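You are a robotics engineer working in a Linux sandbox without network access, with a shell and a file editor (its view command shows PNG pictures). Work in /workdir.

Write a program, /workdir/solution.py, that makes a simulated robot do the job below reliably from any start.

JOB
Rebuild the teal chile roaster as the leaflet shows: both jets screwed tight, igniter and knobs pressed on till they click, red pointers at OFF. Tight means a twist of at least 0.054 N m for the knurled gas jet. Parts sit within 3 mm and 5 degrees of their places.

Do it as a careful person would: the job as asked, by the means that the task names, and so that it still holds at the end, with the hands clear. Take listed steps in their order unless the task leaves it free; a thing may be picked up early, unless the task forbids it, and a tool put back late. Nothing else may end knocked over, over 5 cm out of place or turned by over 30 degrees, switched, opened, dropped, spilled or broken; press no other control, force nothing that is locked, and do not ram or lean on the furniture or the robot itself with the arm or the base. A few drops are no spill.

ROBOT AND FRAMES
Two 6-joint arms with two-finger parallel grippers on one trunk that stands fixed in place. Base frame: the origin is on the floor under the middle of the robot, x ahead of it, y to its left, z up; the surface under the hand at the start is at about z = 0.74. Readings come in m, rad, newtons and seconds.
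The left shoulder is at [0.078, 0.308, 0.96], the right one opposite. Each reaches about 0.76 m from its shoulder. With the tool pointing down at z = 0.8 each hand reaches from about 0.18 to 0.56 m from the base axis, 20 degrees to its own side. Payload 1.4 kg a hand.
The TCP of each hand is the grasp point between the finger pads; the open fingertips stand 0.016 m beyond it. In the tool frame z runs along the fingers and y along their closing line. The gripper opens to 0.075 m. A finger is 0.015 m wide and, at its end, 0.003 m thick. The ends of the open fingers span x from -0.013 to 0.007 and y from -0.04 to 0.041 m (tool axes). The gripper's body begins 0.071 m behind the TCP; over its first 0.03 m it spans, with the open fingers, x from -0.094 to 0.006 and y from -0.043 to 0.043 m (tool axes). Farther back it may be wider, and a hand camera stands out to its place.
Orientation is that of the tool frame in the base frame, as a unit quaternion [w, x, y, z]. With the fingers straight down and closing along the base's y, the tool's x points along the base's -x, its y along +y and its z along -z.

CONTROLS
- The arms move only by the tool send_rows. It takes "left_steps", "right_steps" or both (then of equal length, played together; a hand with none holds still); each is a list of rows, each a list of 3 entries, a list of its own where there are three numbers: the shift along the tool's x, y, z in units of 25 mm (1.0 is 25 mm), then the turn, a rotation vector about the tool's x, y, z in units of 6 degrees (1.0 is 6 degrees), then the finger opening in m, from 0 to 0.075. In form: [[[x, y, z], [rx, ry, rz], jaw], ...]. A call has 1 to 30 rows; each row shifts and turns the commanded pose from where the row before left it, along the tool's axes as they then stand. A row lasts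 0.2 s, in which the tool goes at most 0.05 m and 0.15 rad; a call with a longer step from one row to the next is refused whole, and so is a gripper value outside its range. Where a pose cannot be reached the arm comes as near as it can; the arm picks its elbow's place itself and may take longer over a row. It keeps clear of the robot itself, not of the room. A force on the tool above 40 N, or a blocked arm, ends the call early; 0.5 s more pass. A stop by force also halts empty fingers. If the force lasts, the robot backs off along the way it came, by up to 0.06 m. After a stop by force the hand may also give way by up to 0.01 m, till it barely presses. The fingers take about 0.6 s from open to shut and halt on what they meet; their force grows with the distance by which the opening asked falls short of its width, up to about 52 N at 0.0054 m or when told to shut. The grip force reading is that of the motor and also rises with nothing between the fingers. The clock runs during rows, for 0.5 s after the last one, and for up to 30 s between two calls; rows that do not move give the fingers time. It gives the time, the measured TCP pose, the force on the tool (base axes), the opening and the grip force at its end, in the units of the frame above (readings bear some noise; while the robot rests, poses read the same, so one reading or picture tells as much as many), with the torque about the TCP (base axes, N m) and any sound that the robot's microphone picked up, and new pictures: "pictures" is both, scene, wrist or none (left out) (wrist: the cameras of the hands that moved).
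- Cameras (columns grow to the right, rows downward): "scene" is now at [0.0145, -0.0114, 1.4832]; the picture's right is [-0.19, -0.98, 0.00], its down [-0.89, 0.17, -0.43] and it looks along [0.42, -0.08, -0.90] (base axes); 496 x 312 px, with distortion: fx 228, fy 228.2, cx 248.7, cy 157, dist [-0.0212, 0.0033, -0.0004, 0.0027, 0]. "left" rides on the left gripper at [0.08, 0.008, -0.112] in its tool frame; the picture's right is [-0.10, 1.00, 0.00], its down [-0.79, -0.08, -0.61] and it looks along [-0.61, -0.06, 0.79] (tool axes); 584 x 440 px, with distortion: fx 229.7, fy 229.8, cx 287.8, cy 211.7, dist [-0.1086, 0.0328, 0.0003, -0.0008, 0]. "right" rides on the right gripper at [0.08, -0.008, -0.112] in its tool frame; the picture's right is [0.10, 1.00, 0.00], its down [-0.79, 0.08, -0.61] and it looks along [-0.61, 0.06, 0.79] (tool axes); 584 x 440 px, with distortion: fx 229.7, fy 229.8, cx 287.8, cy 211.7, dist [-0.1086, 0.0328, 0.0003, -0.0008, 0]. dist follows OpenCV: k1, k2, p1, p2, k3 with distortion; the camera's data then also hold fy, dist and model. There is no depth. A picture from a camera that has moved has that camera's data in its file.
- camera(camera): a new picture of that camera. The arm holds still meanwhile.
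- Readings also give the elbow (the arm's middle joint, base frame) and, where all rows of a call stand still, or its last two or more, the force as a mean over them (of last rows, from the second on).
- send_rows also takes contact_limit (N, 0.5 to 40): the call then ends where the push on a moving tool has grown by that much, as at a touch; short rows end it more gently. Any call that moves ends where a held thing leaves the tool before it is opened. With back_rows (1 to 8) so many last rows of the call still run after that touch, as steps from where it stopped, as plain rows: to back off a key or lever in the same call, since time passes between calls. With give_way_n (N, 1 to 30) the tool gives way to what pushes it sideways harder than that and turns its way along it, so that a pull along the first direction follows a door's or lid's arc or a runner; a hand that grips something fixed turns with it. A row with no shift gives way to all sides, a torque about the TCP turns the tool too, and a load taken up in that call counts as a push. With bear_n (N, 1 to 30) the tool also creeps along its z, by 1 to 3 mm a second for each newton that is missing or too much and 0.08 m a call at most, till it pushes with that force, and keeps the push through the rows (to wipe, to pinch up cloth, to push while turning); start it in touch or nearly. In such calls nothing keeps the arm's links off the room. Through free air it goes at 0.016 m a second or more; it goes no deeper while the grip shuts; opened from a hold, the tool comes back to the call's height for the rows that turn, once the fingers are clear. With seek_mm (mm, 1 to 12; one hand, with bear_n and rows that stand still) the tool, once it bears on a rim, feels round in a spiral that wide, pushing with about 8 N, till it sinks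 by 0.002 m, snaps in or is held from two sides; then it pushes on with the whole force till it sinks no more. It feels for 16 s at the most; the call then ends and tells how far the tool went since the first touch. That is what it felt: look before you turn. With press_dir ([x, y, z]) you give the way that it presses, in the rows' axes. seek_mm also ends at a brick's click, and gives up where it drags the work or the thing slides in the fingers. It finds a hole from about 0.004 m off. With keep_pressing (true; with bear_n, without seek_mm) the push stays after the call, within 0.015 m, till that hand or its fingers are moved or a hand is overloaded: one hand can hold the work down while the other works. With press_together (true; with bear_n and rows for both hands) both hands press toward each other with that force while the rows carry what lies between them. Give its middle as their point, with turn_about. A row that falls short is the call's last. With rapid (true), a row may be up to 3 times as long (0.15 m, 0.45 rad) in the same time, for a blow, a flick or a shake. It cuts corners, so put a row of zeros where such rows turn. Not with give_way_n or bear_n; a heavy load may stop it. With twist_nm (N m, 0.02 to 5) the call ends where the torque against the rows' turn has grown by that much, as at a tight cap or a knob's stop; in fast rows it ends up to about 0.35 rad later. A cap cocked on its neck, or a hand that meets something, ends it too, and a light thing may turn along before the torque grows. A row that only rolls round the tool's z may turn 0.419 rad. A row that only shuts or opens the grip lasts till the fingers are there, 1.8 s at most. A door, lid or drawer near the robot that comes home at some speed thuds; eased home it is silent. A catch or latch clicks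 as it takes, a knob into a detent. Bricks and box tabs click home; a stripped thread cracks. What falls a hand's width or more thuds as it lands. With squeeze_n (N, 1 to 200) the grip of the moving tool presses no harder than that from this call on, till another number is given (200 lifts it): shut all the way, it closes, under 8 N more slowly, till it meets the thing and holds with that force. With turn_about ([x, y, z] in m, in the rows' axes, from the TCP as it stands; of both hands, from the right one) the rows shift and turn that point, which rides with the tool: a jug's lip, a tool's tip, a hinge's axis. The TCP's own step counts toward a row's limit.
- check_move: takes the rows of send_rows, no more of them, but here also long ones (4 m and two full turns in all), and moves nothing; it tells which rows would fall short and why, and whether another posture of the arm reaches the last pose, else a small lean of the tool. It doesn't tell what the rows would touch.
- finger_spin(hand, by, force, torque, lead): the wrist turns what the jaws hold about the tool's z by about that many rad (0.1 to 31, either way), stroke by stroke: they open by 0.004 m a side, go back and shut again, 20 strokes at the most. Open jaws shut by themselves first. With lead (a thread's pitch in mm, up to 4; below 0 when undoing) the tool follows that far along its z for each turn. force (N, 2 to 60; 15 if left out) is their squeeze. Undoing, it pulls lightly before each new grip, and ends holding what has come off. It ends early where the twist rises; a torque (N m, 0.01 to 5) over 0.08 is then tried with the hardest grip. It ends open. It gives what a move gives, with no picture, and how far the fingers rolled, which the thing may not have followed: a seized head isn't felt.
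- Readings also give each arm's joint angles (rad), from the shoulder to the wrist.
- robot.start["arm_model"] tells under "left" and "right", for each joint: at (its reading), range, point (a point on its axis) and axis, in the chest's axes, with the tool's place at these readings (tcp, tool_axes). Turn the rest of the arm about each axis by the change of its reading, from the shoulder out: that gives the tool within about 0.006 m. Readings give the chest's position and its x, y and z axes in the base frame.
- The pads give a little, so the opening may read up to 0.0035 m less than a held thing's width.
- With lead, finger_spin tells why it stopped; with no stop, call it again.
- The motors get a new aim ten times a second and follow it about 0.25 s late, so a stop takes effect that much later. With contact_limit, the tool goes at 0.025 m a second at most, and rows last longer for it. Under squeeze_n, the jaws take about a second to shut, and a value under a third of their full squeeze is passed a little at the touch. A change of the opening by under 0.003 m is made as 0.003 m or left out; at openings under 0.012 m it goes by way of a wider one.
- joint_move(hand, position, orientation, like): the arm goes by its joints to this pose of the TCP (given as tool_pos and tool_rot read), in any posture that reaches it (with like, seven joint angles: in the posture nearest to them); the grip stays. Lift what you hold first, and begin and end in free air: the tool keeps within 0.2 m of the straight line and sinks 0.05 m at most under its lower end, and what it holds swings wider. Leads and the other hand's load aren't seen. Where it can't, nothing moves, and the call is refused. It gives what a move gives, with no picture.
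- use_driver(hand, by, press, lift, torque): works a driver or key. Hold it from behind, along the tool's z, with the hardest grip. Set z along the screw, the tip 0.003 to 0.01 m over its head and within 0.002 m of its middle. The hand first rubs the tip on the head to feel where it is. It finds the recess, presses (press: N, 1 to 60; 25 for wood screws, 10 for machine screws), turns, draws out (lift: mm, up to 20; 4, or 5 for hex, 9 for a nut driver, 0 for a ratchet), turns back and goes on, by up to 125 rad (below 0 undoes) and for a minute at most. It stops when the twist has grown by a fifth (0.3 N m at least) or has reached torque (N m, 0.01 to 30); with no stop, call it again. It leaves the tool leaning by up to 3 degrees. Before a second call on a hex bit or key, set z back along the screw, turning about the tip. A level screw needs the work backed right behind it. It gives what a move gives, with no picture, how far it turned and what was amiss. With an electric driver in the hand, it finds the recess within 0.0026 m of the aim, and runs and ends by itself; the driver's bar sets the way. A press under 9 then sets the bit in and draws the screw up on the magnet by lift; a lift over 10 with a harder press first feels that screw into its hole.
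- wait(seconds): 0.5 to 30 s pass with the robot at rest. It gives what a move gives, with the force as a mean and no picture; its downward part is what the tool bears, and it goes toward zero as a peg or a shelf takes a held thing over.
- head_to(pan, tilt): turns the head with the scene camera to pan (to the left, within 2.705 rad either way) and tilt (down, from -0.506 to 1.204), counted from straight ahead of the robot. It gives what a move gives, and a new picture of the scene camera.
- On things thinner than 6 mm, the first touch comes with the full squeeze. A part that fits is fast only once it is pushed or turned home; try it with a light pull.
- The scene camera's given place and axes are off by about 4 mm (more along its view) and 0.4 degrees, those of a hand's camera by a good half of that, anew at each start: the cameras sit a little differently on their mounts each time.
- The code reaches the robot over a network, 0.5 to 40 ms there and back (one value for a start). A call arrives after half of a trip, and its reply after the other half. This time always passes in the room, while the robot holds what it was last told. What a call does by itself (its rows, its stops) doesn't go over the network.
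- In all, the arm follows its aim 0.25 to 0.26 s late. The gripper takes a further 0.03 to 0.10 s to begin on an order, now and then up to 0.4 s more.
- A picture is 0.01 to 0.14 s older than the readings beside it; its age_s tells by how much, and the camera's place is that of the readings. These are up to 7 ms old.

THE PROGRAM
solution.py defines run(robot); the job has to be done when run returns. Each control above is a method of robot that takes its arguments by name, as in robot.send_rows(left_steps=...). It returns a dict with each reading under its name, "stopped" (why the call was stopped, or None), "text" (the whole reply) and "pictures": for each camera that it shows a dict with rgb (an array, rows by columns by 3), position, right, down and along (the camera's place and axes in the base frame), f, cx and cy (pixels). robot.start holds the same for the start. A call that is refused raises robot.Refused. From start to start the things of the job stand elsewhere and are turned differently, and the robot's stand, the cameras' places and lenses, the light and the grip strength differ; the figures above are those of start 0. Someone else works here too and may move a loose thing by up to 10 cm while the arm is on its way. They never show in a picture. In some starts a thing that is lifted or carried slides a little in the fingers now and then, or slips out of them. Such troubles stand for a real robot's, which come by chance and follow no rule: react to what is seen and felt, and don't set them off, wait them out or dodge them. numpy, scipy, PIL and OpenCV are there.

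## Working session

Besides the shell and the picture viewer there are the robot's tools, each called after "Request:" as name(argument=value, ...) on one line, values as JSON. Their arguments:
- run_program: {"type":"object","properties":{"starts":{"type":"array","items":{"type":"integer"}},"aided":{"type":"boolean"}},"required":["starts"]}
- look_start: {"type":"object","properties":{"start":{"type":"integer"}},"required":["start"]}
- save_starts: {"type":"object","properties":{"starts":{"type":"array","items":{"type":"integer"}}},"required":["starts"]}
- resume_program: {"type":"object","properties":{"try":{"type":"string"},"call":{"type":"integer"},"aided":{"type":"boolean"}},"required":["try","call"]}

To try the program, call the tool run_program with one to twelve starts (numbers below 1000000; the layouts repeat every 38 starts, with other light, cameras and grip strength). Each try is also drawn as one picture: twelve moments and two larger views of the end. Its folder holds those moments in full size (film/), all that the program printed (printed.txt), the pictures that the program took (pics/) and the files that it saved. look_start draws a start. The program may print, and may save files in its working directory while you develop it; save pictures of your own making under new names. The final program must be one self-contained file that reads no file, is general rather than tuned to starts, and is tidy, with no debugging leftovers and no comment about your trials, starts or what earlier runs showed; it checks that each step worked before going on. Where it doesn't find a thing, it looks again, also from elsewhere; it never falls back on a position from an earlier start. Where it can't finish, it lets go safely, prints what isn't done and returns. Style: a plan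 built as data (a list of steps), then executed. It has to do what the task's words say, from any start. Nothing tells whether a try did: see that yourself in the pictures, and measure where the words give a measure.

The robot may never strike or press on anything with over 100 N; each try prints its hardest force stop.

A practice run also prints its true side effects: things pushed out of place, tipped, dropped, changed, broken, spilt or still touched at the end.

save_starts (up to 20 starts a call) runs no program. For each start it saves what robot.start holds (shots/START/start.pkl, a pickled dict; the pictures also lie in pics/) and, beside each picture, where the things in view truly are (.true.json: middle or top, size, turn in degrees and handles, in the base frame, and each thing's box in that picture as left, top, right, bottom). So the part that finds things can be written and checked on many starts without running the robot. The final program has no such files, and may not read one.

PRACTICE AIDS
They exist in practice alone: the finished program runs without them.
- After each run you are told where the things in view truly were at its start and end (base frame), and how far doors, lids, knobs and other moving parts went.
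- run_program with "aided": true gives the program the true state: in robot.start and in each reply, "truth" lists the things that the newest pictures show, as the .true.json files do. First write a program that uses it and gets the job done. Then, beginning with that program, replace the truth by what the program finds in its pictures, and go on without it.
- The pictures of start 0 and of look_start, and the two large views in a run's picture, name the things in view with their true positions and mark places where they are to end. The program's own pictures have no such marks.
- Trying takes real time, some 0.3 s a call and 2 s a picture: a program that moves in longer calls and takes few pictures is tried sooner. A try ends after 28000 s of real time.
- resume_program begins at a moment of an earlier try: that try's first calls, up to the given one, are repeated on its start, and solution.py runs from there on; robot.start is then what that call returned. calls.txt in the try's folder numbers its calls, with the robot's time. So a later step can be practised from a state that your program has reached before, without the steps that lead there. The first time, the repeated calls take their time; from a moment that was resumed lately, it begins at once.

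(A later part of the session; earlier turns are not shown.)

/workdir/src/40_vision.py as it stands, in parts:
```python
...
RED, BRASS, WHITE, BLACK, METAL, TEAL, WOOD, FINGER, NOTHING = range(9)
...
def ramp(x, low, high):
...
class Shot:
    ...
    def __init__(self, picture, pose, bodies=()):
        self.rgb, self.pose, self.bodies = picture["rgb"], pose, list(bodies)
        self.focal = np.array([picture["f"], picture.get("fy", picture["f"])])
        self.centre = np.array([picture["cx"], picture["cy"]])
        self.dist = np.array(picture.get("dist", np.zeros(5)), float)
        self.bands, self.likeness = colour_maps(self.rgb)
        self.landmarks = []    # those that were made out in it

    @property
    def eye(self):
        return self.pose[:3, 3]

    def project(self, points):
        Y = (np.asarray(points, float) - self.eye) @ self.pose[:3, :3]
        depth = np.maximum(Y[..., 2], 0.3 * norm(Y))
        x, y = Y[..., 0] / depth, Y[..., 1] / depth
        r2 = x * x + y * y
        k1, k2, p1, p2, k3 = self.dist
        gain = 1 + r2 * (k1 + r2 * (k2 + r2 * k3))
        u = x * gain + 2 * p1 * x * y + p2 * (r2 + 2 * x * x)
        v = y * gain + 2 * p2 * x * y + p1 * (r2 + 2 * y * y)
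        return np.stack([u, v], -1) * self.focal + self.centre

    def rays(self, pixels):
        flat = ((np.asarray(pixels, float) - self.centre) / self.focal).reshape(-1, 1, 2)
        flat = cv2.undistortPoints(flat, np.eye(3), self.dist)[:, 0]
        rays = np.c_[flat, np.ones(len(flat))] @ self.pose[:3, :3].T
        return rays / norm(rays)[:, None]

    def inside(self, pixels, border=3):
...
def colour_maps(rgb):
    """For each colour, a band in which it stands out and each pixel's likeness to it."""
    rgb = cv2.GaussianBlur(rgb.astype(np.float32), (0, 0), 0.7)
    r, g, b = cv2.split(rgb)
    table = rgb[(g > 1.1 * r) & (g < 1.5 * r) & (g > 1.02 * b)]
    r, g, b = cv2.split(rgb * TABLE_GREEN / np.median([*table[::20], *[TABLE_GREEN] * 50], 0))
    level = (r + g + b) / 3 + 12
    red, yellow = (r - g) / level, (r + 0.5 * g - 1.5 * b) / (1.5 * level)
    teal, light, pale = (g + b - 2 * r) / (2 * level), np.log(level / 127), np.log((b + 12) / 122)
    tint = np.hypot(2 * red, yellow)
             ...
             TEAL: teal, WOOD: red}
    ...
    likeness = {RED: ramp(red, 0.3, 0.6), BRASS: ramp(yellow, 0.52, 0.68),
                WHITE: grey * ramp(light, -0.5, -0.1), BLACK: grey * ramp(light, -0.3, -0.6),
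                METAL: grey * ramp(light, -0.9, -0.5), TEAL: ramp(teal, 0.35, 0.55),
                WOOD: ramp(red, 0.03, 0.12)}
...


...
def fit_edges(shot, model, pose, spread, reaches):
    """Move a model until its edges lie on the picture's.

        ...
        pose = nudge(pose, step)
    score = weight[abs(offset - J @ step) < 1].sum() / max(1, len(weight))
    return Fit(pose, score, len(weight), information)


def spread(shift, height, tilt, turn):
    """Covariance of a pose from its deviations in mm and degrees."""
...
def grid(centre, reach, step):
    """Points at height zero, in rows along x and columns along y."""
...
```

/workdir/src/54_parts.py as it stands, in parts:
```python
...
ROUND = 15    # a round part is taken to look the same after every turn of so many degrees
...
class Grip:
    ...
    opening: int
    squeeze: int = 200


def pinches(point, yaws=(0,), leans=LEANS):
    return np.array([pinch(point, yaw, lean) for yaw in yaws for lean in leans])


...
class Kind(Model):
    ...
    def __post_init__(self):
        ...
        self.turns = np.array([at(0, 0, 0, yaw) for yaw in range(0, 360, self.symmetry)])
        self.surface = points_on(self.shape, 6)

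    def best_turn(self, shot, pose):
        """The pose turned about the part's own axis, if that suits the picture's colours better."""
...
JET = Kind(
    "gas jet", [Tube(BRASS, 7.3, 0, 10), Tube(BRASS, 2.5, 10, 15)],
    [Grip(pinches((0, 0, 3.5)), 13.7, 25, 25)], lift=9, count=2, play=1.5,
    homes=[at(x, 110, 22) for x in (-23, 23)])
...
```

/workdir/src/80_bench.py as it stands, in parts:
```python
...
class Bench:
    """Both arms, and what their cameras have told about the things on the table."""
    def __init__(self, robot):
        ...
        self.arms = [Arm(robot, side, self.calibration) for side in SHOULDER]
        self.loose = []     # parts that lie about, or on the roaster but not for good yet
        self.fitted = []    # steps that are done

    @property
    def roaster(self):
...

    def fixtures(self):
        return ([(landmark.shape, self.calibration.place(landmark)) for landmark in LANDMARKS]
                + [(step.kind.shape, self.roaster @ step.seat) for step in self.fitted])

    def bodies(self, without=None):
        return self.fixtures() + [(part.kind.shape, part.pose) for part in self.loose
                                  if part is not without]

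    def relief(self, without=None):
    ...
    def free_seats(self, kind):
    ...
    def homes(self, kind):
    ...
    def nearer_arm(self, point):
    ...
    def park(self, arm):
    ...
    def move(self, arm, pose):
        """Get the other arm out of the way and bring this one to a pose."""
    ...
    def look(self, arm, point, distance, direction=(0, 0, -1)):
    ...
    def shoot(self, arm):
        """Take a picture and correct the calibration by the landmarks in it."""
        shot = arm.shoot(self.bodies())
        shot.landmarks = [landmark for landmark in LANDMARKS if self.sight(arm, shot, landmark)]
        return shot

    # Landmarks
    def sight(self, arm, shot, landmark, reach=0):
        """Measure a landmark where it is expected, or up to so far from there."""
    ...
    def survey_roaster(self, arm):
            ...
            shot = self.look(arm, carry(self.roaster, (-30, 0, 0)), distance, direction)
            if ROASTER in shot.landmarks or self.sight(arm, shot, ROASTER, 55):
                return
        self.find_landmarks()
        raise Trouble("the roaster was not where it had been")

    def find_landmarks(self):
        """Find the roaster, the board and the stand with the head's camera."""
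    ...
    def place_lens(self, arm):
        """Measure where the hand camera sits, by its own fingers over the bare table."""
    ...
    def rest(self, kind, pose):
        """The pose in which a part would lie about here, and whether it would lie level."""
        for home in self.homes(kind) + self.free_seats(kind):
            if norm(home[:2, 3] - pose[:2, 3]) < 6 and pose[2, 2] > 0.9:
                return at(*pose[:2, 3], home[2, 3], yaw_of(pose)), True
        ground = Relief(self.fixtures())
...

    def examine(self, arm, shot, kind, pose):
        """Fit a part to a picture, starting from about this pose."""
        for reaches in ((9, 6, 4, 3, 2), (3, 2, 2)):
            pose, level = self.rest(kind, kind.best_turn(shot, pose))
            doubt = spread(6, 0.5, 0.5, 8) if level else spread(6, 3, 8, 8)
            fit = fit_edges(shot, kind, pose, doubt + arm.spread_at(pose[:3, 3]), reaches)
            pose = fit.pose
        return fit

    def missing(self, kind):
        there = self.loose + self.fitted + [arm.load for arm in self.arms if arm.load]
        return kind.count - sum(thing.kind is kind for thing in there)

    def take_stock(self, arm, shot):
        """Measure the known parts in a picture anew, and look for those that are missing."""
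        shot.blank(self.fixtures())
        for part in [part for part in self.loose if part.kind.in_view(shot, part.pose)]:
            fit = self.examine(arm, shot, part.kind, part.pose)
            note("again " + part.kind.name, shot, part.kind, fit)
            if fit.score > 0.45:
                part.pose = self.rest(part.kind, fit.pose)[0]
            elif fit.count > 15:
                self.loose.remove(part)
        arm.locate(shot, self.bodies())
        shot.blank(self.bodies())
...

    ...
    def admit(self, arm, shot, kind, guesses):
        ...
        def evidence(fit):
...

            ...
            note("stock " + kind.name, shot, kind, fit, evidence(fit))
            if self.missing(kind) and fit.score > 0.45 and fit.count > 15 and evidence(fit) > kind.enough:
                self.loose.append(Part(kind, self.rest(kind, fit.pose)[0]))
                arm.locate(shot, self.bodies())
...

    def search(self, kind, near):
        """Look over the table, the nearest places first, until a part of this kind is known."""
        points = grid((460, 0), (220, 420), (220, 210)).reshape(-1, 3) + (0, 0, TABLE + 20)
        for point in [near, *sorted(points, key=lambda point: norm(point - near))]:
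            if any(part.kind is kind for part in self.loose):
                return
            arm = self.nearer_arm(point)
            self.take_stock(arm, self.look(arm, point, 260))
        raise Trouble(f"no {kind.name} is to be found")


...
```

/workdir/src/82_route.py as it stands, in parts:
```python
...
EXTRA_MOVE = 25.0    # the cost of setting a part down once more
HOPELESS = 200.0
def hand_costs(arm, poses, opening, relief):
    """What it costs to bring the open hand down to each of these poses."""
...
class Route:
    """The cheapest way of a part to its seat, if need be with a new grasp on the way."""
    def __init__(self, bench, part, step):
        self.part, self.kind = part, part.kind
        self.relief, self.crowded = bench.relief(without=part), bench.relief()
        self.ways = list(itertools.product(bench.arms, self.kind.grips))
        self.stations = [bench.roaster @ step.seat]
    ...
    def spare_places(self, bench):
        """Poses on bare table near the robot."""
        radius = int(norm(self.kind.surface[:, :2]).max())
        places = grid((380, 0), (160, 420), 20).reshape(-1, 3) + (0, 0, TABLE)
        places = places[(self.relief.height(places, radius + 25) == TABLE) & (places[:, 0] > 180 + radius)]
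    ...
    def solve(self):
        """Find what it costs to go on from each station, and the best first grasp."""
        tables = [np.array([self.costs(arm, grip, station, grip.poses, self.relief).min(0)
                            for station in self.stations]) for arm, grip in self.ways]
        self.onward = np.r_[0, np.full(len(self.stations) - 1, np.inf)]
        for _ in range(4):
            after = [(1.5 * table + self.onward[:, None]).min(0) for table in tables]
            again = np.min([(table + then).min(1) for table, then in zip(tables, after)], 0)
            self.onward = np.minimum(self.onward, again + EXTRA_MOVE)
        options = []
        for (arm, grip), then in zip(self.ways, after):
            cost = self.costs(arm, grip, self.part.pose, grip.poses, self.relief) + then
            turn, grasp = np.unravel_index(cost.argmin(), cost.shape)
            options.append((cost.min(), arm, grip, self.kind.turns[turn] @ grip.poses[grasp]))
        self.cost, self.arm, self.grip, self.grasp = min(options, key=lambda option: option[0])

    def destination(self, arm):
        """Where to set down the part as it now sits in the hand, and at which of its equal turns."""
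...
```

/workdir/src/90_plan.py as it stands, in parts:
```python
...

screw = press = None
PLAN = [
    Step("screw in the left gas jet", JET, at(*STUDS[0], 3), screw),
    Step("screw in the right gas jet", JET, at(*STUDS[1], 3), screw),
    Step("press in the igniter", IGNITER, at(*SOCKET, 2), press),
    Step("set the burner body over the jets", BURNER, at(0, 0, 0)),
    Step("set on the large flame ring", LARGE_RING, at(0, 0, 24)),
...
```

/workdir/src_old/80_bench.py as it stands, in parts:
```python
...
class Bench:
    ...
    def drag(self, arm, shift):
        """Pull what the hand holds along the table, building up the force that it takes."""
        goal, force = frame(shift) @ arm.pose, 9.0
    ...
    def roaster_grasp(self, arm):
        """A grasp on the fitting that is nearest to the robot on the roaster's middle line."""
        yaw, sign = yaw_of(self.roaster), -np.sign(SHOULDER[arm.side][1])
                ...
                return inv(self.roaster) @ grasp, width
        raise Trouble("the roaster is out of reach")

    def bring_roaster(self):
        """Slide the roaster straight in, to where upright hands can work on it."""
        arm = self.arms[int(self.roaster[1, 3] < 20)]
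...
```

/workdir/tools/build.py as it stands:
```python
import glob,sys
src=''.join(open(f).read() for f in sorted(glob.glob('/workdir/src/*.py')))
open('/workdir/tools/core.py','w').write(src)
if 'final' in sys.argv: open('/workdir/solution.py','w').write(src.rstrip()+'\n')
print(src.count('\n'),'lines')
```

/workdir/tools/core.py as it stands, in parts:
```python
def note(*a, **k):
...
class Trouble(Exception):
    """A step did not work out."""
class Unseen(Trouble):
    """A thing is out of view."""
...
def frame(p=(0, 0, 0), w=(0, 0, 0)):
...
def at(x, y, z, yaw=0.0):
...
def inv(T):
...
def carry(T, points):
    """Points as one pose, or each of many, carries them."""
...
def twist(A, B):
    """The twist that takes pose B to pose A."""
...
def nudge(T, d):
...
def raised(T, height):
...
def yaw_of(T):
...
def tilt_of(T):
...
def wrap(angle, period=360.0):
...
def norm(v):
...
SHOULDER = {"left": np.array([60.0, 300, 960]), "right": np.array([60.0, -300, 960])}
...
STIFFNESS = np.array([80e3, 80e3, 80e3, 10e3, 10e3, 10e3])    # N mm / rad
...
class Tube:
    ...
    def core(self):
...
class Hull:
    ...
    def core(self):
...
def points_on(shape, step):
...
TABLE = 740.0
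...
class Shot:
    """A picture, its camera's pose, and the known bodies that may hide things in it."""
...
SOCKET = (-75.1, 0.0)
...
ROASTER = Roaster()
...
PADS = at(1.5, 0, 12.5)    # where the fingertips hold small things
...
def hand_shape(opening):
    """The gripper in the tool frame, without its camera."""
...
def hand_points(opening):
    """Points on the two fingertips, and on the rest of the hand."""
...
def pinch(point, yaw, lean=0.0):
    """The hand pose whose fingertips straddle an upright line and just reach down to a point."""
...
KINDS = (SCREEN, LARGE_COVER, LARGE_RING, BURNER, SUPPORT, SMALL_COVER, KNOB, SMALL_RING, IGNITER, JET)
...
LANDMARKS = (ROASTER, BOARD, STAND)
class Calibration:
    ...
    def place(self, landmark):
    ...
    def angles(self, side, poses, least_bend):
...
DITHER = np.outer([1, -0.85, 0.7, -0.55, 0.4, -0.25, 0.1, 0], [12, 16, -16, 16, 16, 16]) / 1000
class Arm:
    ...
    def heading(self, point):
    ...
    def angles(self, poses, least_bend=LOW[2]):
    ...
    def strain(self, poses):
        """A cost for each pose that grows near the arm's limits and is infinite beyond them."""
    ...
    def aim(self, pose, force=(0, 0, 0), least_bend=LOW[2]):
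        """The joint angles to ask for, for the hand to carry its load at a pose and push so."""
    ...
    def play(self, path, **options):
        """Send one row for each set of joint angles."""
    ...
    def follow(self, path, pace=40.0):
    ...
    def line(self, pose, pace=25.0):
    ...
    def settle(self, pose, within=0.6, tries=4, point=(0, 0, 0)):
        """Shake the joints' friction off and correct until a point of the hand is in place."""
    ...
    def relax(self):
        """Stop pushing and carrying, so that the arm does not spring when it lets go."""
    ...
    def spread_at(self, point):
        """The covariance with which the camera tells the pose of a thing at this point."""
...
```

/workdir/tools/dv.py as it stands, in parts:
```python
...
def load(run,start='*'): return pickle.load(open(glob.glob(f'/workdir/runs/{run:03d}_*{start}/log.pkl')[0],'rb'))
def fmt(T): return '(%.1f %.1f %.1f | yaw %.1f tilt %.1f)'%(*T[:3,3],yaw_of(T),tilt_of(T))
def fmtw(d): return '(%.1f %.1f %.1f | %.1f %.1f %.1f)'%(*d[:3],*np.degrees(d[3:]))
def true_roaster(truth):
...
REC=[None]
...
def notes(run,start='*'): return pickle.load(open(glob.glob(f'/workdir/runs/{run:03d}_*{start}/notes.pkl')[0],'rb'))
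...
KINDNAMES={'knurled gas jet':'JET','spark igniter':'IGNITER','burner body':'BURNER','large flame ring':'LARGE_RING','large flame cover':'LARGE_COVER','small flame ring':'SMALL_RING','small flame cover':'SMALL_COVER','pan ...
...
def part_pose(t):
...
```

```bash
cd /workdir; python - <<'E'
import re
def sub(f,a,b):
    s=open(f).read(); assert s.count(a)==1,(f,a,s.count(a)); open(f,'w').write(s.replace(a,b))
sub('src/40_vision.py','WHITE: grey * ramp(light, -0.5, -0.1), BLACK: grey * ramp(light, -0.3, -0.6),\n','WHITE: grey * ramp(tint, 0.33, 0.22) * ramp(light, -0.5, -0.1),\n                BLACK: grey * ramp(light, -0.3, -0.6),\n')
B='src/80_bench.py'
sub(B,'''    def fixtures(self):
        return ([(landmark.shape, self.calibration.place(landmark)) for landmark in LANDMARKS]
                + [(step.kind.shape, self.roaster @ step.seat) for step in self.fitted])

    def bodies(self, without=None):
        return self.fixtures() + [(part.kind.shape, part.pose) for part in self.loose
                                  if part is not without]
''','''    @property
    def carrier(self):
        """The arm that holds a part, if any does."""
        return next((arm for arm in self.arms if arm.load), None)

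    def fixtures(self, without=None):
        return ([(landmark.shape, self.calibration.place(landmark)) for landmark in LANDMARKS]
                + [(step.kind.shape, self.roaster @ step.seat) for step in self.fitted
                   if step is not without])

    def bodies(self, without=None):
        return self.fixtures(without) + [(part.kind.shape, part.pose) for part in self.loose
                                         if part is not without]
''')
sub(B,'''        self.loose = []     # parts that lie about, or on the roaster but not for good yet
        self.fitted = []    # steps that are done
''','''        self.loose = []     # parts that lie about
        self.fitted = []    # steps whose parts sit on their seats
        self.last_place = {}    # where each kind of part was last known to be
''')
sub(B,'''        for home in self.homes(kind) + self.free_seats(kind):
            if norm(home[:2, 3] - pose[:2, 3]) < 6 and pose[2, 2] > 0.9:
''','''        seats = [seat for seat in self.free_seats(kind) if abs(seat[2, 3] - pose[2, 3]) < 3]
        for home in self.homes(kind) + seats:
            if norm(home[:2, 3] - pose[:2, 3]) < 6 and pose[2, 2] > 0.98:
''')
sub(B,'''        """Fit a part to a picture, starting from about this pose."""
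        for reaches in ((9, 6, 4, 3, 2), (3, 2, 2)):
            pose, level = self.rest(kind, kind.best_turn(shot, pose))
            doubt = spread(6, 0.5, 0.5, 8) if level else spread(6, 3, 8, 8)
            fit = fit_edges(shot, kind, pose, doubt + arm.spread_at(pose[:3, 3]), reaches)
            pose = fit.pose
        return fit
''','''        """Fit a part to a picture, starting from about this pose."""
        for reaches in ((9, 6, 4, 3, 2), (3, 2, 2)):
            pose, level = self.rest(kind, kind.best_turn(shot, pose))
            doubt = spread(6, 0.5, 0.5, 8) if level else spread(6, 3, 8, 8)
            fit = fit_edges(shot, kind, pose, doubt + arm.spread_at(pose[:3, 3]), reaches)
            pose = fit.pose
        return fit

    def remeasure(self, arm, shot, part):
        """Fit a known part anew, or forget it if the picture does not show it there."""
        fit = best_nearby(lambda pose: self.examine(arm, shot, part.kind, pose), part.pose)
        note("again " + part.kind.name, shot, part.kind, fit)
        if fit.score > 0.45:
            part.pose = self.rest(part.kind, fit.pose)[0]
        else:
            self.forget(part)
        return fit

    def forget(self, part):
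        self.loose.remove(part)
        self.last_place[part.kind] = part.pose[:3, 3]
''')
sub(B,'''            fit = self.examine(arm, shot, part.kind, part.pose)
            note("again " + part.kind.name, shot, part.kind, fit)
            if fit.score > 0.45:
                part.pose = self.rest(part.kind, fit.pose)[0]
            elif fit.count > 15:
                self.loose.remove(part)
''','''            self.remeasure(arm, shot, part)
''')
sub(B,'''            if self.missing(kind) and fit.score > 0.45 and fit.count > 15 and evidence(fit) > kind.enough:
''','''            new = all(norm((part.pose - fit.pose)[:3, 3]) > 10 for part in self.loose if part.kind is kind)
            if new and self.missing(kind) and fit.score > 0.45 and evidence(fit) > kind.enough:
''')
sub(B,'''    def search(self, kind, near):
        """Look over the table, the nearest places first, until a part of this kind is known."""
        points = grid((460, 0), (220, 420), (220, 210)).reshape(-1, 3) + (0, 0, TABLE + 20)
        for point in [near, *sorted(points, key=lambda point: norm(point - near))]:
            if any(part.kind is kind for part in self.loose):
                return
            arm = self.nearer_arm(point)
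            self.take_stock(arm, self.look(arm, point, 260))
        raise Trouble(f"no {kind.name} is to be found")
''','''    def search(self, kind):
        """The loose parts of a kind. If none is known, look over the table, nearest places first."""
        near = self.last_place.get(kind, self.roaster[:3, 3])
        points = grid((460, 0), (220, 420), (220, 210)).reshape(-1, 3) + (0, 0, TABLE + 20)
        points = [near, *sorted(points, key=lambda point: norm(point - near))]
        while not (parts := [part for part in self.loose if part.kind is kind]):
            if not points:
                raise Trouble(f"no {kind.name} is to be found")
            arm = self.nearer_arm(points[0])
            self.take_stock(arm, self.look(arm, points.pop(0), 260))
        return parts

    def inspect(self, arm, kind, pose):
        """Measure a part on the roaster from two sides. Gives its pose there, if it was seen."""
        doubt, seen = spread(3, 3, 4, 5), False
        for side in (-1, 1):
            middle = carry(self.roaster @ pose, kind.surface.mean(0))
            shot = self.look(arm, middle, 150 + kind.radius, (0.3, 0.8 * side, -1))
            fit = best_nearby(lambda guess: fit_edges(shot, kind, guess, doubt, (8, 5, 3, 2, 2)),
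                              self.roaster @ pose)
            note("inspect " + kind.name, shot, kind, fit)
            if fit.score > 0.4:
                pose, seen = inv(self.roaster) @ fit.pose, True
                doubt = inv(inv(doubt) + fit.information / 4) + spread(0.4, 0.4, 0.4, 0.4)
        return pose if seen else None


def best_nearby(fit_from, pose):
    """The fit from a pose or, if that one is poor, from a little to the side if that is better."""
    fit = fit_from(pose)
    if fit.score > 0.7:
        return fit
    others = [fit_from(at(*shift, 0) @ pose) for shift in ((5, 0), (-5, 0), (0, 5), (0, -5))]
    return max([fit, *others], key=lambda other: other.score + 0.05 * (other is fit))
''')
sub('src/40_vision.py','score = weight[abs(offset - J @ step) < 1].sum() / max(1, len(weight))','score = weight[abs(offset - J @ step) < 1].sum() / max(20, len(weight))')
sub('src/54_parts.py','''        self.surface = points_on(self.shape, 6)
''','''        self.surface = points_on(self.shape, 6)
        self.radius = int(norm(self.surface[:, :2]).max())
''')
R='src/82_route.py'
sub(R,'''        radius = int(norm(self.kind.surface[:, :2]).max())
''','''        radius = self.kind.radius
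''')
sub(R,'''        self.part, self.kind = part, part.kind
''','''        self.part, self.kind, self.arm = part, part.kind, bench.carrier
''')
sub(R,'''        """Find what it costs to go on from each station, and the best first grasp."""
''','''        """Find what it costs to go on from each station, and from that the best next move."""
''')
sub(R,'''        self.onward = np.r_[0, np.full(len(self.stations) - 1, np.inf)]
        for _ in range(4):
            after = [(1.5 * table + self.onward[:, None]).min(0) for table in tables]
            again = np.min([(table + then).min(1) for table, then in zip(tables, after)], 0)
            self.onward = np.minimum(self.onward, again + EXTRA_MOVE)
        options = []
''','''        onward = np.r_[0, np.full(len(self.stations) - 1, np.inf)]
        for _ in range(4):
            after = [(1.5 * table + onward[:, None]).min(0) for table in tables]
            again = np.min([(table + then).min(1) for table, then in zip(tables, after)], 0)
            onward = np.minimum(onward, again + EXTRA_MOVE)
        if self.arm and self.arm.load:
            self.choose_station(onward)
        else:
            self.choose_grasp(after)

    def choose_grasp(self, after):
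        options = []
''')
s=open(R).read(); i=s.index('    def destination(self, arm):')
open(R,'w').write(s[:i]+'''    def choose_station(self, onward):
        """Where to set the part down as it now sits in the hand, and at which of its equal turns."""
        cost = np.array([self.costs(self.arm, self.arm.hold, station, inv(self.arm.held)[None], self.relief)
                         for station in self.stations])[..., 0] * 1.5 + onward[:, None]
        station, turn = np.unravel_index(cost.argmin(), cost.shape)
        self.cost, self.final = cost.min(), station == 0
        self.station = self.stations[station] @ self.kind.turns[turn]


''')
sub(R,"        self.relief, self.crowded = bench.relief(without=part), bench.relief()\n","        self.relief = bench.relief(without=part)\n")
sub('src/90_plan.py','screw = press = None\n','')
E
cat > src/84_skills.py <<'E'
# --------------------------------------------------------- moving the parts

HOPS = [(0, 0), (1, 0), (-1, 0), (0, 1), (0, -1), (0, 0),
        (2, 0), (-2, 0), (1, 1), (-1, -1), (1, -1), (-1, 1), (0, 0)]


def clear_height(grip, grasp, top):
    """By how much the fingers have to rise from a grasp to be clear of what they straddle."""
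    return top + 9 - carry(grasp, hand_points(grip.opening)[0])[:, 2].min()


def top_of(kind, pose):
    return carry(pose, kind.surface)[:, 2].max()


def hover(bench, arm, grip, pose):
    """Bring the open hand to rest at a pose above a grasp, and take a picture."""
    arm.jaw = grip.opening
    bench.move(arm, pose)
    arm.settle(pose, tries=1)
    return bench.shoot(arm)


def close_on(arm, grip, grasp, height):
    """Go down to a grasp from that height and take hold. Gives the pose of the still open hand."""
    arm.settle(raised(grasp, height), 1.5, 2, PADS[:3, 3])
    arm.line(grasp)
    arm.settle(grasp, 0.8, 3, PADS[:3, 3])
    reached = arm.pose
    note("reached", twist(reached, grasp))
    if reached[2, 3] > grasp[2, 3] + 4:
        raise Trouble("something is in the fingers' way")
    arm.grip(0, squeeze_n=grip.squeeze)
    note("gripped", arm.width, grip.width, twist(arm.pose, grasp))
    if not grip.fits(arm.width):
        raise Trouble("the fingers did not close on the part")
    return reached


def let_go(arm, grip, height):
    arm.relax()
    arm.grip(grip.opening)
    arm.load = None
    arm.line(raised(arm.pose, height))


def pick(bench, step):
    """Take up the part for a step that is easiest to bring to its seat."""
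    route = min((Route(bench, part, step) for part in bench.search(step.kind)),
                key=lambda route: route.cost)
    arm, part, grip, planned = route.arm, route.part, route.grip, route.part.pose @ route.grasp
    note("route", route.cost, arm.side, part.pose, planned, arm.angles(planned)[2])
    if route.cost > HOPELESS:
        bench.forget(part)
        raise Trouble(f"the {step.kind.name} lies where no hand can take it")
    height = clear_height(grip, planned, top_of(step.kind, part.pose))
    fit = bench.remeasure(arm, hover(bench, arm, grip, raised(planned, height)), part)
    grasp = fit.pose @ route.grasp
    moved = twist(grasp, planned)
    if part not in bench.loose or norm(moved[:3]) > 12 or norm(moved[3:]) > 0.25:
        raise Trouble(f"the {step.kind.name} is not where it was")
    reached = close_on(arm, grip, grasp, height)
    # The fingers square the part up between them, but not along their faces.
    offset = twist(inv(reached @ PADS) @ grasp @ PADS, np.eye(4)) * (1, 0, 1, 0, 1, 0)
    bench.forget(part)
    arm.load, arm.hold, arm.weight = part, grip, step.kind.weight
    arm.held = PADS @ nudge(np.eye(4), offset) @ inv(route.grasp @ PADS)
    arm.line(raised(arm.pose, step.kind.lift + 10))


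def measure_load(arm, shot):
    """Fit the part in the hand, which may have slid between the pads."""
    if not arm.hold.fits(arm.width):
        raise Trouble(f"the {arm.load.kind.name} is no longer in the hand")
    hand, kind = arm.pose, arm.load.kind
    lever = np.eye(6)
    lever[:3, 3:] = np.cross(np.eye(3), (arm.held - PADS)[:3, 3]).T
    lever = np.kron(np.eye(2), hand[:3, :3]) @ lever
    doubt = lever @ np.diag(np.r_[2, 0.7, 1.2, np.radians([1.5, 3, 2])] ** 2) @ lever.T
    fit = best_nearby(lambda guess: fit_edges(shot, kind, guess, doubt, (9, 6, 4, 3, 2, 2)),
                      hand @ arm.held)
    note("load " + kind.name, shot, kind, fit, twist(inv(hand) @ fit.pose, arm.held))
    if fit.score > 0.4:
        arm.held = inv(hand) @ fit.pose


def lower(arm, pose, height):
    """Let the load down with a shake and lean on it a little. Gives the height where it stays."""
    path = [arm.aim(raised(pose, z)) for z in np.linspace(height, 0, int(height / 4.5) + 2)[1:]]
    arm.weight = 0.0
    arm.play(np.vstack([q + 0.6 * DITHER for q in [*path, arm.aim(pose, (0, 0, -2.5))]]))
    return (arm.pose @ arm.held - pose @ arm.held)[2, 3]


def put(bench, arm, station):
    """Set the load down at a pose in the roaster's frame. If it rests too high, try around there."""
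    def hand(height=0.0, shift=(0, 0)):
        return at(*shift, height) @ bench.roaster @ station @ inv(arm.held)

    part, kind, depths = arm.load, arm.load.kind, []
    on_roaster = station[2, 3] > -20
    bench.move(arm, hand(kind.lift + 10))
    for hop in HOPS:
        arm.weight = kind.weight
        arm.line(hand(kind.lift + 6))
        arm.settle(hand(kind.lift + 6), tries=1)
        shot = bench.shoot(arm)
        measure_load(arm, shot)
        if on_roaster and ROASTER not in shot.landmarks and not bench.surveyed:
            raise Unseen("the roaster is not where it was")
        ahead = (hand() @ arm.held - shot.pose)[:2, 3]
        shift = kind.play * np.array([ahead, ahead[::-1] * (-1, 1)]).T @ hop / norm(ahead)
        arm.settle(hand(kind.lift, shift), 0.5, 4, arm.held[:3, 3])
        note("poised", bench, arm, station, shift)
        depths.append(lower(arm, hand(0, shift), kind.lift))
        note("lowered", bench, arm, station, depths[-1])
        if not on_roaster or depths[-1] < max(2.7, max(depths) - 3.5):
            break
    part.pose = arm.pose @ arm.held
    let_go(arm, arm.hold, clear_height(arm.hold, arm.pose, top_of(kind, part.pose)))
    bench.loose.append(part)
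    return part


def confirm(bench, arm, step, part):
    """Look whether a part sits on its seat, and book it so."""
    pose = bench.inspect(arm, step.kind, inv(bench.roaster) @ part.pose)
    if pose is None:
        bench.forget(part)
        raise Trouble(f"the {step.kind.name} is not on its seat")
    off, turn = (pose - step.seat)[:3, 3], wrap(yaw_of(inv(step.seat) @ pose), step.kind.symmetry)
    note("confirm", off, tilt_of(pose), turn)
    part.pose = bench.roaster @ pose
    if norm(off[:2]) > 2.6 or abs(off[2]) > 2.6 or tilt_of(pose) > 4 or (
            abs(turn) > 4.5 and step.kind.symmetry != ROUND):
        raise Trouble(f"the {step.kind.name} does not sit right")
    bench.loose.remove(part)
    bench.fitted.append(step)


def deliver(bench, step):
    """Bring the part in the hand to its seat, or to where a hand can take it better."""
    arm = bench.carrier
    route = Route(bench, arm.load, step)
    note("station", route.cost, route.final, route.station)
    station = route.station if route.cost < 2 * HOPELESS else arm.load.pose
    part = put(bench, arm, inv(bench.roaster) @ station)
    if route.final and station is route.station:
        confirm(bench, arm, step, part)
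    else:
        part.pose = bench.rest(part.kind, part.pose)[0]


# ----------------------------------------------------- fastening the parts

SWING = 109.0    # degrees that the wrist rolls to either side


def take_seated(bench, arm, grip, grasp, top):
    """Take hold of something on the roaster, by a grasp and below a top in the roaster's frame."""
    height = clear_height(grip, grasp, top)
    shot = hover(bench, arm, grip, raised(bench.roaster @ grasp, height))
    if ROASTER not in shot.landmarks and not bench.surveyed:
        raise Unseen("the roaster is not where it was")
    close_on(arm, grip, bench.roaster @ grasp, height)
    return height


def screw(bench, step):
    """Screw a jet down in strokes of the wrist, until it holds against the fingers twice running."""
    def grasp(yaw):
        point = carry(bench.roaster @ step.seat, (0, 0, max(0.5, 3 - turned / 360)))
        return pinch(point, arm.heading(point) + yaw)

    def roll(start, end):
        """Turn clockwise. Gives the twist in N m, as the motor and the joint's lag tell it."""
        arm.play([arm.aim(grasp(yaw)) for yaw in np.linspace(start, end, 5)[1:]])
        lag = (arm.command - arm.bias - arm.q)[5]
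        return (arm.reply[arm.side + "_torque"][2] + lag * STIFFNESS[5] / 1000) / 2

    def roll_back(start):
        arm.follow([arm.aim(grasp(yaw)) for yaw in np.linspace(start, SWING, 20)], 46)
        arm.settle(grasp(SWING), 1.2, 2)
        return SWING

    grip, turned, hard = Grip(None, 13.7, 23, 30), 0.0, 0
    arm = bench.nearer_arm(carry(bench.roaster, step.seat[:3, 3]))
    take_seated(bench, arm, grip, inv(bench.roaster) @ grasp(0), top_of(JET, step.seat))
    arm.grip(grip.opening)
    idle = np.mean([roll(-25 * k, -25 * k - 25) for k in range(3)])
    yaw = -SWING
    while hard < (2 if turned > 950 else 5):
        if turned > 1700:
            raise Trouble("the jet does not get tight")
        gently = hard or turned > 1020
        if gently or yaw < 25 - SWING:
            arm.grip(grip.opening)
            yaw = roll_back(-75 if turned == 0 else yaw) if yaw < 25 - SWING else yaw
            arm.grip(0, squeeze_n=grip.squeeze)
        if not grip.fits(arm.width):
            raise Trouble("the fingers did not close on the jet")
        angle = 24 if gently else 31
        effort = roll(yaw, yaw - angle) - idle
        yaw, turned, hard = yaw - angle, turned + angle, hard + 1 if effort > 0.085 else 0
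        note("screw", turned, effort, idle, arm.width, twist(arm.pose, grasp(yaw)))
    let_go(arm, grip, 25)


def press(bench, step):
    """Push a part home, harder and harder until it clicks."""
    grip, relief = step.kind.grips[-1], bench.relief(without=step)
    grasps = (step.seat @ step.kind.turns[:, None] @ grip.poses).reshape(-1, 4, 4)
    costs = np.array([hand_costs(arm, bench.roaster @ grasps, grip.opening, relief) for arm in bench.arms])
    side, best = np.unravel_index(costs.argmin(), costs.shape)
    arm = bench.arms[side]
    note("press", costs.min(), arm.side, bench.roaster @ grasps[best])
    height = take_seated(bench, arm, grip, grasps[best], top_of(step.kind, step.seat))
    pose, clicks = arm.pose, arm.clicks
    for force in range(8, 37, 4):
        arm.follow([arm.aim(pose, (0, 0, -force))], 15)
        arm.play([arm.command] * 2)
        note("push", force, twist(arm.pose, pose), arm.clicks - clicks)
        if arm.clicks > clicks:
            return let_go(arm, grip, height)
    raise Trouble(f"the {step.kind.name} does not click")


# ------------------------------------------------------ sliding the roaster

def drag(arm, shift):
    """Pull what the hand holds along the table, building up the force that it takes."""
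    goal, force = frame(shift) @ arm.pose, 9.0
    for _ in range(14):
        left = (goal - arm.pose)[:3, 3] * (1, 1, 0)
        if left @ shift < 8 * norm(shift):
            break
        way = left / norm(left)
        pose = frame(-way * max(0, norm(left) - 20)) @ goal
        arm.follow([arm.aim(pose, way * force + (0, 0, 6))], 15)
        force = np.clip(force + 0.15 * (pose - arm.pose)[:3, 3] @ way, 0, 17)
    note("drag", arm.pose, twist(arm.pose, goal), force, arm.width)


def towing_grasp(bench, arm):
    """A grasp on the fitting that is nearest to the robot on the roaster's middle line."""
    yaw, sign = yaw_of(bench.roaster), -np.sign(SHOULDER[arm.side][1])
    if abs(yaw) < 90:
        point, yaw, grip = (*SOCKET, 1.0), 45 * sign, Grip(None, 18.8, 33)
    else:
        point, yaw, grip = (42.6, 0, 0.5), wrap(yaw + 180) + 90 * sign, Grip(None, 4.8, 19)
    grasps = pinches(carry(bench.roaster, point), [yaw], range(0, 50, 3))
    cost = arm.strain(grasps) + arm.strain(raised(grasps, 20)) + 0.5 * tilt_of(grasps)
    if cost.min() == np.inf:
        raise Trouble("the roaster is out of reach")
    return grip, inv(bench.roaster) @ grasps[cost.argmin()]


def bring_roaster(bench):
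    """Slide the roaster straight in, to where upright hands can work on it."""
    arm = bench.nearer_arm(bench.roaster[:3, 3])
    lane = carry(bench.roaster, (-32, 0, 0))[1]
    goal = 345 if abs(yaw_of(bench.roaster)) < 90 else 320
    for _ in range(6):
        if bench.roaster[0, 3] < goal + 15:
            return
        grip, grasp = towing_grasp(bench, arm)
        take_seated(bench, arm, grip, grasp, 9)
        start = arm.pose
        try:
            drag(arm, np.array([max(-100, goal - 4 - bench.roaster[0, 3]),
                                np.clip(lane - start[1, 3], -10, 10), 0]))
        finally:
            bench.calibration.put(ROASTER, frame((arm.pose - start)[:3, 3]) @ bench.roaster, 6, 3)
        let_go(arm, grip, 35)
        if ROASTER not in bench.shoot(arm).landmarks:
            bench.survey_roaster(arm)
    raise Trouble("the roaster does not come within reach")


E
cat > src/95_run.py <<'E'


# ---------------------------------------------------------- doing the plan

PATIENCE = 8    # troubles that one piece of work may meet


def get_bearings(bench):
    bench.find_landmarks()
    for arm in bench.arms:
        bench.place_lens(arm)
        bench.survey_roaster(arm)


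def seat_part(bench, step):
    for _ in range(6):
        if not bench.carrier:
            pick(bench, step)
        deliver(bench, step)
        if step in bench.fitted:
            return
    raise Trouble(f"the {step.kind.name} does not get nearer to its seat")


def recover(bench, trouble):
    """After a trouble: stop pushing, see what the hands still hold, and lift them clear."""
    for arm in bench.arms:
        arm.bias, arm.command = np.zeros(6), arm.q
        if arm.pose[2, 3] > 930 and not arm.load:
            continue
        arm.play([arm.command] * 3)
        if arm.load and not arm.hold.fits(arm.width):
            bench.last_place[arm.load.kind], arm.load = np.r_[arm.pose[:2, 3], TABLE + 30], None
        arm.weight = arm.load.kind.weight if arm.load else 0.0
        if not arm.load and arm.jaw == 0:
            arm.grip(arm.width + 12)
        arm.line(raised(arm.pose, 30))
    if isinstance(trouble, Unseen):
        bench.survey_roaster(bench.carrier or bench.nearer_arm(bench.roaster[:3, 3]))


def persist(bench, work, *arguments):
    """Do a piece of work, and after a trouble go on with it from where things then stand."""
    trouble = None
    for _ in range(PATIENCE):
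        try:
            if trouble:
                recover(bench, trouble)
            return work(bench, *arguments)
        except (Trouble, bench.robot.Refused) as error:
            note("TROUBLE", str(error))
            trouble = error
    raise Trouble(str(trouble))


def stand_back(bench):
    """Put back what a hand still holds, and take both hands out of the way."""
    if bench.carrier:
        put(bench, bench.carrier, inv(bench.roaster) @ bench.carrier.load.pose)
    for arm in bench.arms:
        bench.park(arm)


def run(robot):
    bench, todo = Bench(robot), list(PLAN)
    try:
        for work in (get_bearings, bring_roaster, Bench.survey_parts):
            persist(bench, work)
        for step in PLAN:
            persist(bench, seat_part, step)
            if step.fasten:
                persist(bench, step.fasten, step)
            todo.remove(step)
    except Trouble as trouble:
        print(f"Stopped, because {trouble}. Not done:", *(step.name for step in todo), sep="\n- ")
    try:
        persist(bench, stand_back)
    except Trouble as trouble:
        print(f"The hands are not out of the way, because {trouble}.")
E
python - <<'E'
def sub(f,a,b):
    s=open(f).read(); assert s.count(a)==1,(f,a,s.count(a)); open(f,'w').write(s.replace(a,b))
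sub('/workdir/src/54_parts.py','''    squeeze: int = 200

''','''    squeeze: int = 200

    def fits(self, width):
        return abs(width - self.width) < 3.5

''')
B='/workdir/src/80_bench.py'
sub(B,'''        self.last_place = {}    # where each kind of part was last known to be
''','''        self.last_place = {}    # where each kind of part was last known to be
        self.surveyed = False    # whether the roaster has been looked for since it was last seen
''')
sub(B,'''        shot.landmarks = [landmark for landmark in LANDMARKS if self.sight(arm, shot, landmark)]
''','''        shot.landmarks = [landmark for landmark in LANDMARKS if self.sight(arm, shot, landmark)]
        self.surveyed &= ROASTER not in shot.landmarks
''')
sub(B,'''self.sight(arm, shot, ROASTER, 55):
                return
''','''self.sight(arm, shot, ROASTER, 55):
                self.surveyed = True
                return
''')
E
python tools/build.py
```

```text
1863 lines
```

```bash
cd /workdir; cat > tools/dr.py <<'E'
"""logging harness around core.run for practice runs"""
import sys; sys.path.insert(0,'/workdir/tools')
from dv import *
import dv, core, traceback
LOG=[None]; BENCH=[None]; T0=time.time()
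def say(*a):
    print(f'#{REC[0].n} t{REC[0].t:.0f}',*a,file=LOG[0],flush=True)
class Rec2(Rec):
    def __getattr__(s,name):
        if name.startswith('_'): raise AttributeError(name)
        if name=='Refused': return s._r.Refused
        def f(**k):
            try: r=getattr(s._r,name)(**k)
            except s._r.Refused as e: s.n+=1; say('REFUSED',name,str(e)[:300]); raise
            s.n+=1; s.log.append((name,{a:b for a,b in k.items() if 'steps' not in a},{a:b for a,b in r.items() if a not in('pictures','text')})); s.t=r.get('time_s',s.t)
            if r.get('truth') is not None and r.get('pictures'): s.truth=r['truth']
            extra=' | '.join(l for l in r['text'].split('\n') if l.strip() and not l.startswith(('left_','right_','chest','time_s','head pan','left joints','right joints')))
            if extra and name not in('camera','head_to') or r.get('stopped'): say('   **',name,extra[:300])
            return r
        return f
NAMES={getattr(core,v).name:k for k,v in KINDNAMES.items()}
def middle(kind): return (kind.surface.min(0)+kind.surface.max(0))/2
def versus(kind,pose):
    c=carry(pose,middle(kind)); ts=[t for t in REC[0].truth if t['name']==NAMES[kind.name]]
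    if not ts: return ''
    t=min(ts,key=lambda t:norm(1000*np.array(t['centre'])-c)); p=1000*np.array(t['centre'])
    out='| err %s'%(c-p)
    R=[x for x in REC[0].truth if x['name']=='chile roaster']
    if R:
        R=true_roaster(R); l=carry(inv(R),p)
        if abs(l[0]+32)<150 and abs(l[1])<130: out+=' rel %s true %s'%(carry(inv(BENCH[0].roaster),c)-l,l-(0,0,middle(kind)[2]))
    out+=' tilt %.0f'%t['tilt']
    if kind.symmetry!=ROUND: out+=' dyaw %.1f'%wrap(yaw_of(pose)-yaw_of(part_pose(t)),180)
    return out
def show(x):
    return fmt(x) if isinstance(x,np.ndarray) and x.shape==(4,4) else fmtw(x) if isinstance(x,np.ndarray) and x.shape==(6,) else '%.2f'%x if isinstance(x,float) else x
PICS={}
def keep(tag,shot,pose):
    rec=REC[0]
    if id(shot.rgb) not in PICS: PICS[id(shot.rgb)]=(shot.rgb,cv2.imencode('.jpg',shot.rgb,[cv2.IMWRITE_JPEG_QUALITY,97,cv2.IMWRITE_JPEG_SAMPLING_FACTOR,cv2.IMWRITE_JPEG_SAMPLING_FACTOR_444])[1])
    rec.notes.append(dict(tag=tag,n=rec.n,jpg=PICS[id(shot.rgb)][1],pic=dict(f=shot.focal[0],fy=shot.focal[1],cx=shot.centre[0],cy=shot.centre[1],dist=shot.dist),cam=shot.pose.copy(),
        bodies=[(shape_name(s),p) for s,p in shot.bodies],pose=pose,truth=rec.truth,roaster=BENCH[0].roaster,width=[a.width for a in BENCH[0].arms]))
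    for k in list(PICS)[:-3]: del PICS[k]
def shape_name(s):
    for m in (*KINDS,*LANDMARKS):
        if m.shape is s: return m.name
    return next(w for w in range(-5,82) if hand_shape(w) is s)
def named(n): return hand_shape(n) if isinstance(n,int) else next(m for m in (*KINDS,*LANDMARKS) if m.name==n).shape
def reshot(n): return Shot(dict(n['pic'],rgb=cv2.imdecode(n['jpg'],1)),n['cam'],[(named(s),p) for s,p in n['bodies']])
def _note(tag,*a):
    if len(a)>=3 and isinstance(a[2],Fit):
        shot,model,fit=a[:3]
        if fit.pose is None: return say(tag,'none')
        if tag.startswith('sight') and (fit.count<60 or (model is not ROASTER and fit.score<0.42)): return
        if tag.startswith('stock') and fit.score<0.3: return
        extra=versus(model,fit.pose) if isinstance(model,Kind) else ''
        R=[x for x in REC[0].truth if x['name']=='chile roaster']
        if model is ROASTER and R: extra='| err '+fmtw(twist(BENCH[0].roaster,true_roaster(R)))
        say(tag,*([] if tag.startswith('sight') else [fmt(fit.pose)]),'s%.2f n%d'%(fit.score,fit.count),*map(show,a[3:]),extra); keep(tag,shot,fit.pose)
    elif tag in('poised','lowered'):
        b,arm,station,x=a; say(tag,fmtw(twist(inv(b.roaster)@arm.pose@arm.held,station)),show(x),'w%.1f'%arm.width,'bend %.2f'%arm.q[2])
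    else: say(tag,*map(show,a))
core.note=_note
_Bench=core.Bench
def go(robot,body=None,state=None):
    LOG[0]=open('log.txt','w')
    class B(_Bench):
        def __new__(cls,r):
            if state:
                b=pickle.load(open(glob.glob('/workdir/runs/'+state)[0],'rb')); b.robot._r=robot; REC[0]=b.robot
            else: b=_Bench(r)
            BENCH[0]=b; return b
    REC[0]=Rec2(robot); core.Bench=B
    persist=core.persist
    def logged(bench,work,*a):
        say('=====',work.__name__,*[s.name for s in a],'real %.0f cpu %.0f'%(time.time()-T0,time.process_time())); return persist(bench,work,*a)
    core.persist=logged
    try:
        if body: body(B(REC[0]))
        else: core.run(REC[0])
    except Exception: traceback.print_exc(); traceback.print_exc(file=LOG[0])
    finally:
        say('end real %.0f cpu %.0f'%(time.time()-T0,time.process_time())); pickle.dump(REC[0].notes,open('notes.pkl','wb')); pickle.dump(REC[0].log[1:],open('log.pkl','wb'))
E
cat > solution.py <<'E'
import sys; sys.path.insert(0,'/workdir/tools')
from dr import *
def run(robot):
    core.PATIENCE=3
    def body(b):
        for work in (get_bearings, bring_roaster, Bench.survey_parts): core.persist(b, work)
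        for step in PLAN[:4]:
            core.persist(b, seat_part, step)
            if step.fasten: core.persist(b, step.fasten, step)
        core.persist(b,stand_back)
    go(robot,body)
E
python -c "
import sys; sys.path.insert(0,'tools')
import dr"
```

```text
(no output)
```

Request:
run_program(starts=[2,4], aided=true)

```text
start 2: the program ran to its end; ended at 842 s after 449 calls; force stops 0; side effects: none; picture: runs/034_start2/film.png
truly, at the start (base frame, m): chile roaster middle [0.573, 0.0, 0.779], turned -90.0 degrees; burner body middle [0.647, 0.221, 0.767], turned -90.0 degrees; large flame ring middle [0.647, 0.367, 0.753], turned -90.0 degrees; large flame cover middle [0.498, 0.365, 0.752], turned -90.0 degrees; small flame ring middle [0.53, 0.183, 0.753], turned -90.0 degrees; small flame cover middle [0.53, 0.255, 0.753], turned -90.0 degrees; pan support middle [0.47, -0.274, 0.784], turned -179.0 degrees; pan support middle [0.471, -0.314, 0.784], turned -179.0 degrees; pan support middle [0.472, -0.354, 0.784], turned -179.0 degrees; pan support middle [0.472, -0.394, 0.784], turned -179.0 degrees; roasting screen middle [0.622, -0.3, 0.758], turned -90.0 degrees; knurled gas jet middle [0.427, -0.175, 0.77], turned -89.0 degrees; knurled gas jet middle [0.473, -0.174, 0.77], turned -89.0 degrees; spark igniter middle [0.45, -0.225, 0.769], turned -89.0 degrees; gas knob middle [0.445, 0.187, 0.76], turned -65.0 degrees; gas knob middle [0.397, 0.273, 0.758], turned -73.0 degrees
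truly, at the end (base frame, m): chile roaster middle [0.338, 0.0, 0.779], turned -86.0 degrees; burner body middle [0.358, 0.002, 0.822], turned -86.0 degrees; large flame ring middle [0.647, 0.367, 0.753], turned -90.0 degrees; large flame cover middle [0.498, 0.365, 0.752], turned -90.0 degrees; small flame ring middle [0.53, 0.183, 0.753], turned -90.0 degrees; small flame cover middle [0.53, 0.255, 0.753], turned -90.0 degrees; pan support middle [0.47, -0.274, 0.784], turned -179.0 degrees; pan support middle [0.471, -0.314, 0.784], turned -179.0 degrees; pan support middle [0.471, -0.354, 0.784], turned -179.0 degrees; pan support middle [0.472, -0.394, 0.784], turned -179.0 degrees; roasting screen middle [0.622, -0.3, 0.758], turned -90.0 degrees; spark igniter middle [0.286, -0.003, 0.817], turned -87.0 degrees; gas knob middle [0.445, 0.187, 0.76], turned -65.0 degrees; gas knob middle [0.397, 0.273, 0.758], turned -73.0 degrees; mill spindle middle [0.445, 0.498, 0.838], turned -90.0 degrees; crank washer middle [0.445, 0.548, 0.778], turned -90.0 degrees

start 4: the program ran to its end; ended at 807 s after 441 calls; force stops 0; side effects: none; picture: runs/034_start4/film.png
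truly, at the start (base frame, m): chile roaster middle [0.56, -0.014, 0.779], turned -89.0 degrees; burner body middle [0.647, 0.221, 0.767], turned -90.0 degrees; large flame ring middle [0.709, 0.357, 0.753], turned 6.0 degrees; large flame cover middle [0.498, 0.365, 0.752], turned -90.0 degrees; small flame ring middle [0.356, 0.309, 0.747], turned 1.0 degrees; small flame cover middle [0.52, 0.246, 0.753], turned -2.0 degrees; pan support middle [0.464, -0.285, 0.784], turned -180.0 degrees; pan support middle [0.464, -0.325, 0.784], turned -180.0 degrees; pan support middle [0.464, -0.365, 0.784], turned -180.0 degrees; pan support middle [0.464, -0.405, 0.784], turned -180.0 degrees; roasting screen middle [0.624, -0.306, 0.758], turned -91.0 degrees; knurled gas jet middle [0.422, -0.185, 0.77], turned -90.0 degrees; knurled gas jet middle [0.468, -0.185, 0.77], turned -90.0 degrees; spark igniter middle [0.445, -0.235, 0.769], turned -90.0 degrees; gas knob middle [0.415, 0.187, 0.76], turned 160.0 degrees; gas knob middle [0.381, 0.25, 0.754], turned 9.0 degrees
truly, at the end (base frame, m): chile roaster middle [0.339, -0.014, 0.779], turned -94.0 degrees; burner body middle [0.361, -0.016, 0.822], turned -93.0 degrees; large flame ring middle [0.709, 0.357, 0.753], turned 6.0 degrees; large flame cover middle [0.498, 0.365, 0.752], turned -90.0 degrees; small flame ring middle [0.356, 0.309, 0.747], turned 1.0 degrees; small flame cover middle [0.52, 0.246, 0.753], turned -2.0 degrees; pan support middle [0.464, -0.285, 0.784], turned -180.0 degrees; pan support middle [0.464, -0.325, 0.784], turned -180.0 degrees; pan support middle [0.464, -0.365, 0.784], turned -180.0 degrees; pan support middle [0.464, -0.405, 0.784], turned -180.0 degrees; roasting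 screen middle [0.624, -0.306, 0.758], turned -91.0 degrees; spark igniter middle [0.287, -0.01, 0.817], turned -96.0 degrees; gas knob middle [0.415, 0.187, 0.76], turned 160.0 degrees; gas knob middle [0.381, 0.25, 0.754], turned 9.0 degrees; mill spindle middle [0.445, 0.498, 0.838], turned -90.0 degrees; crank washer middle [0.445, 0.548, 0.778], turned -90.0 degrees
```

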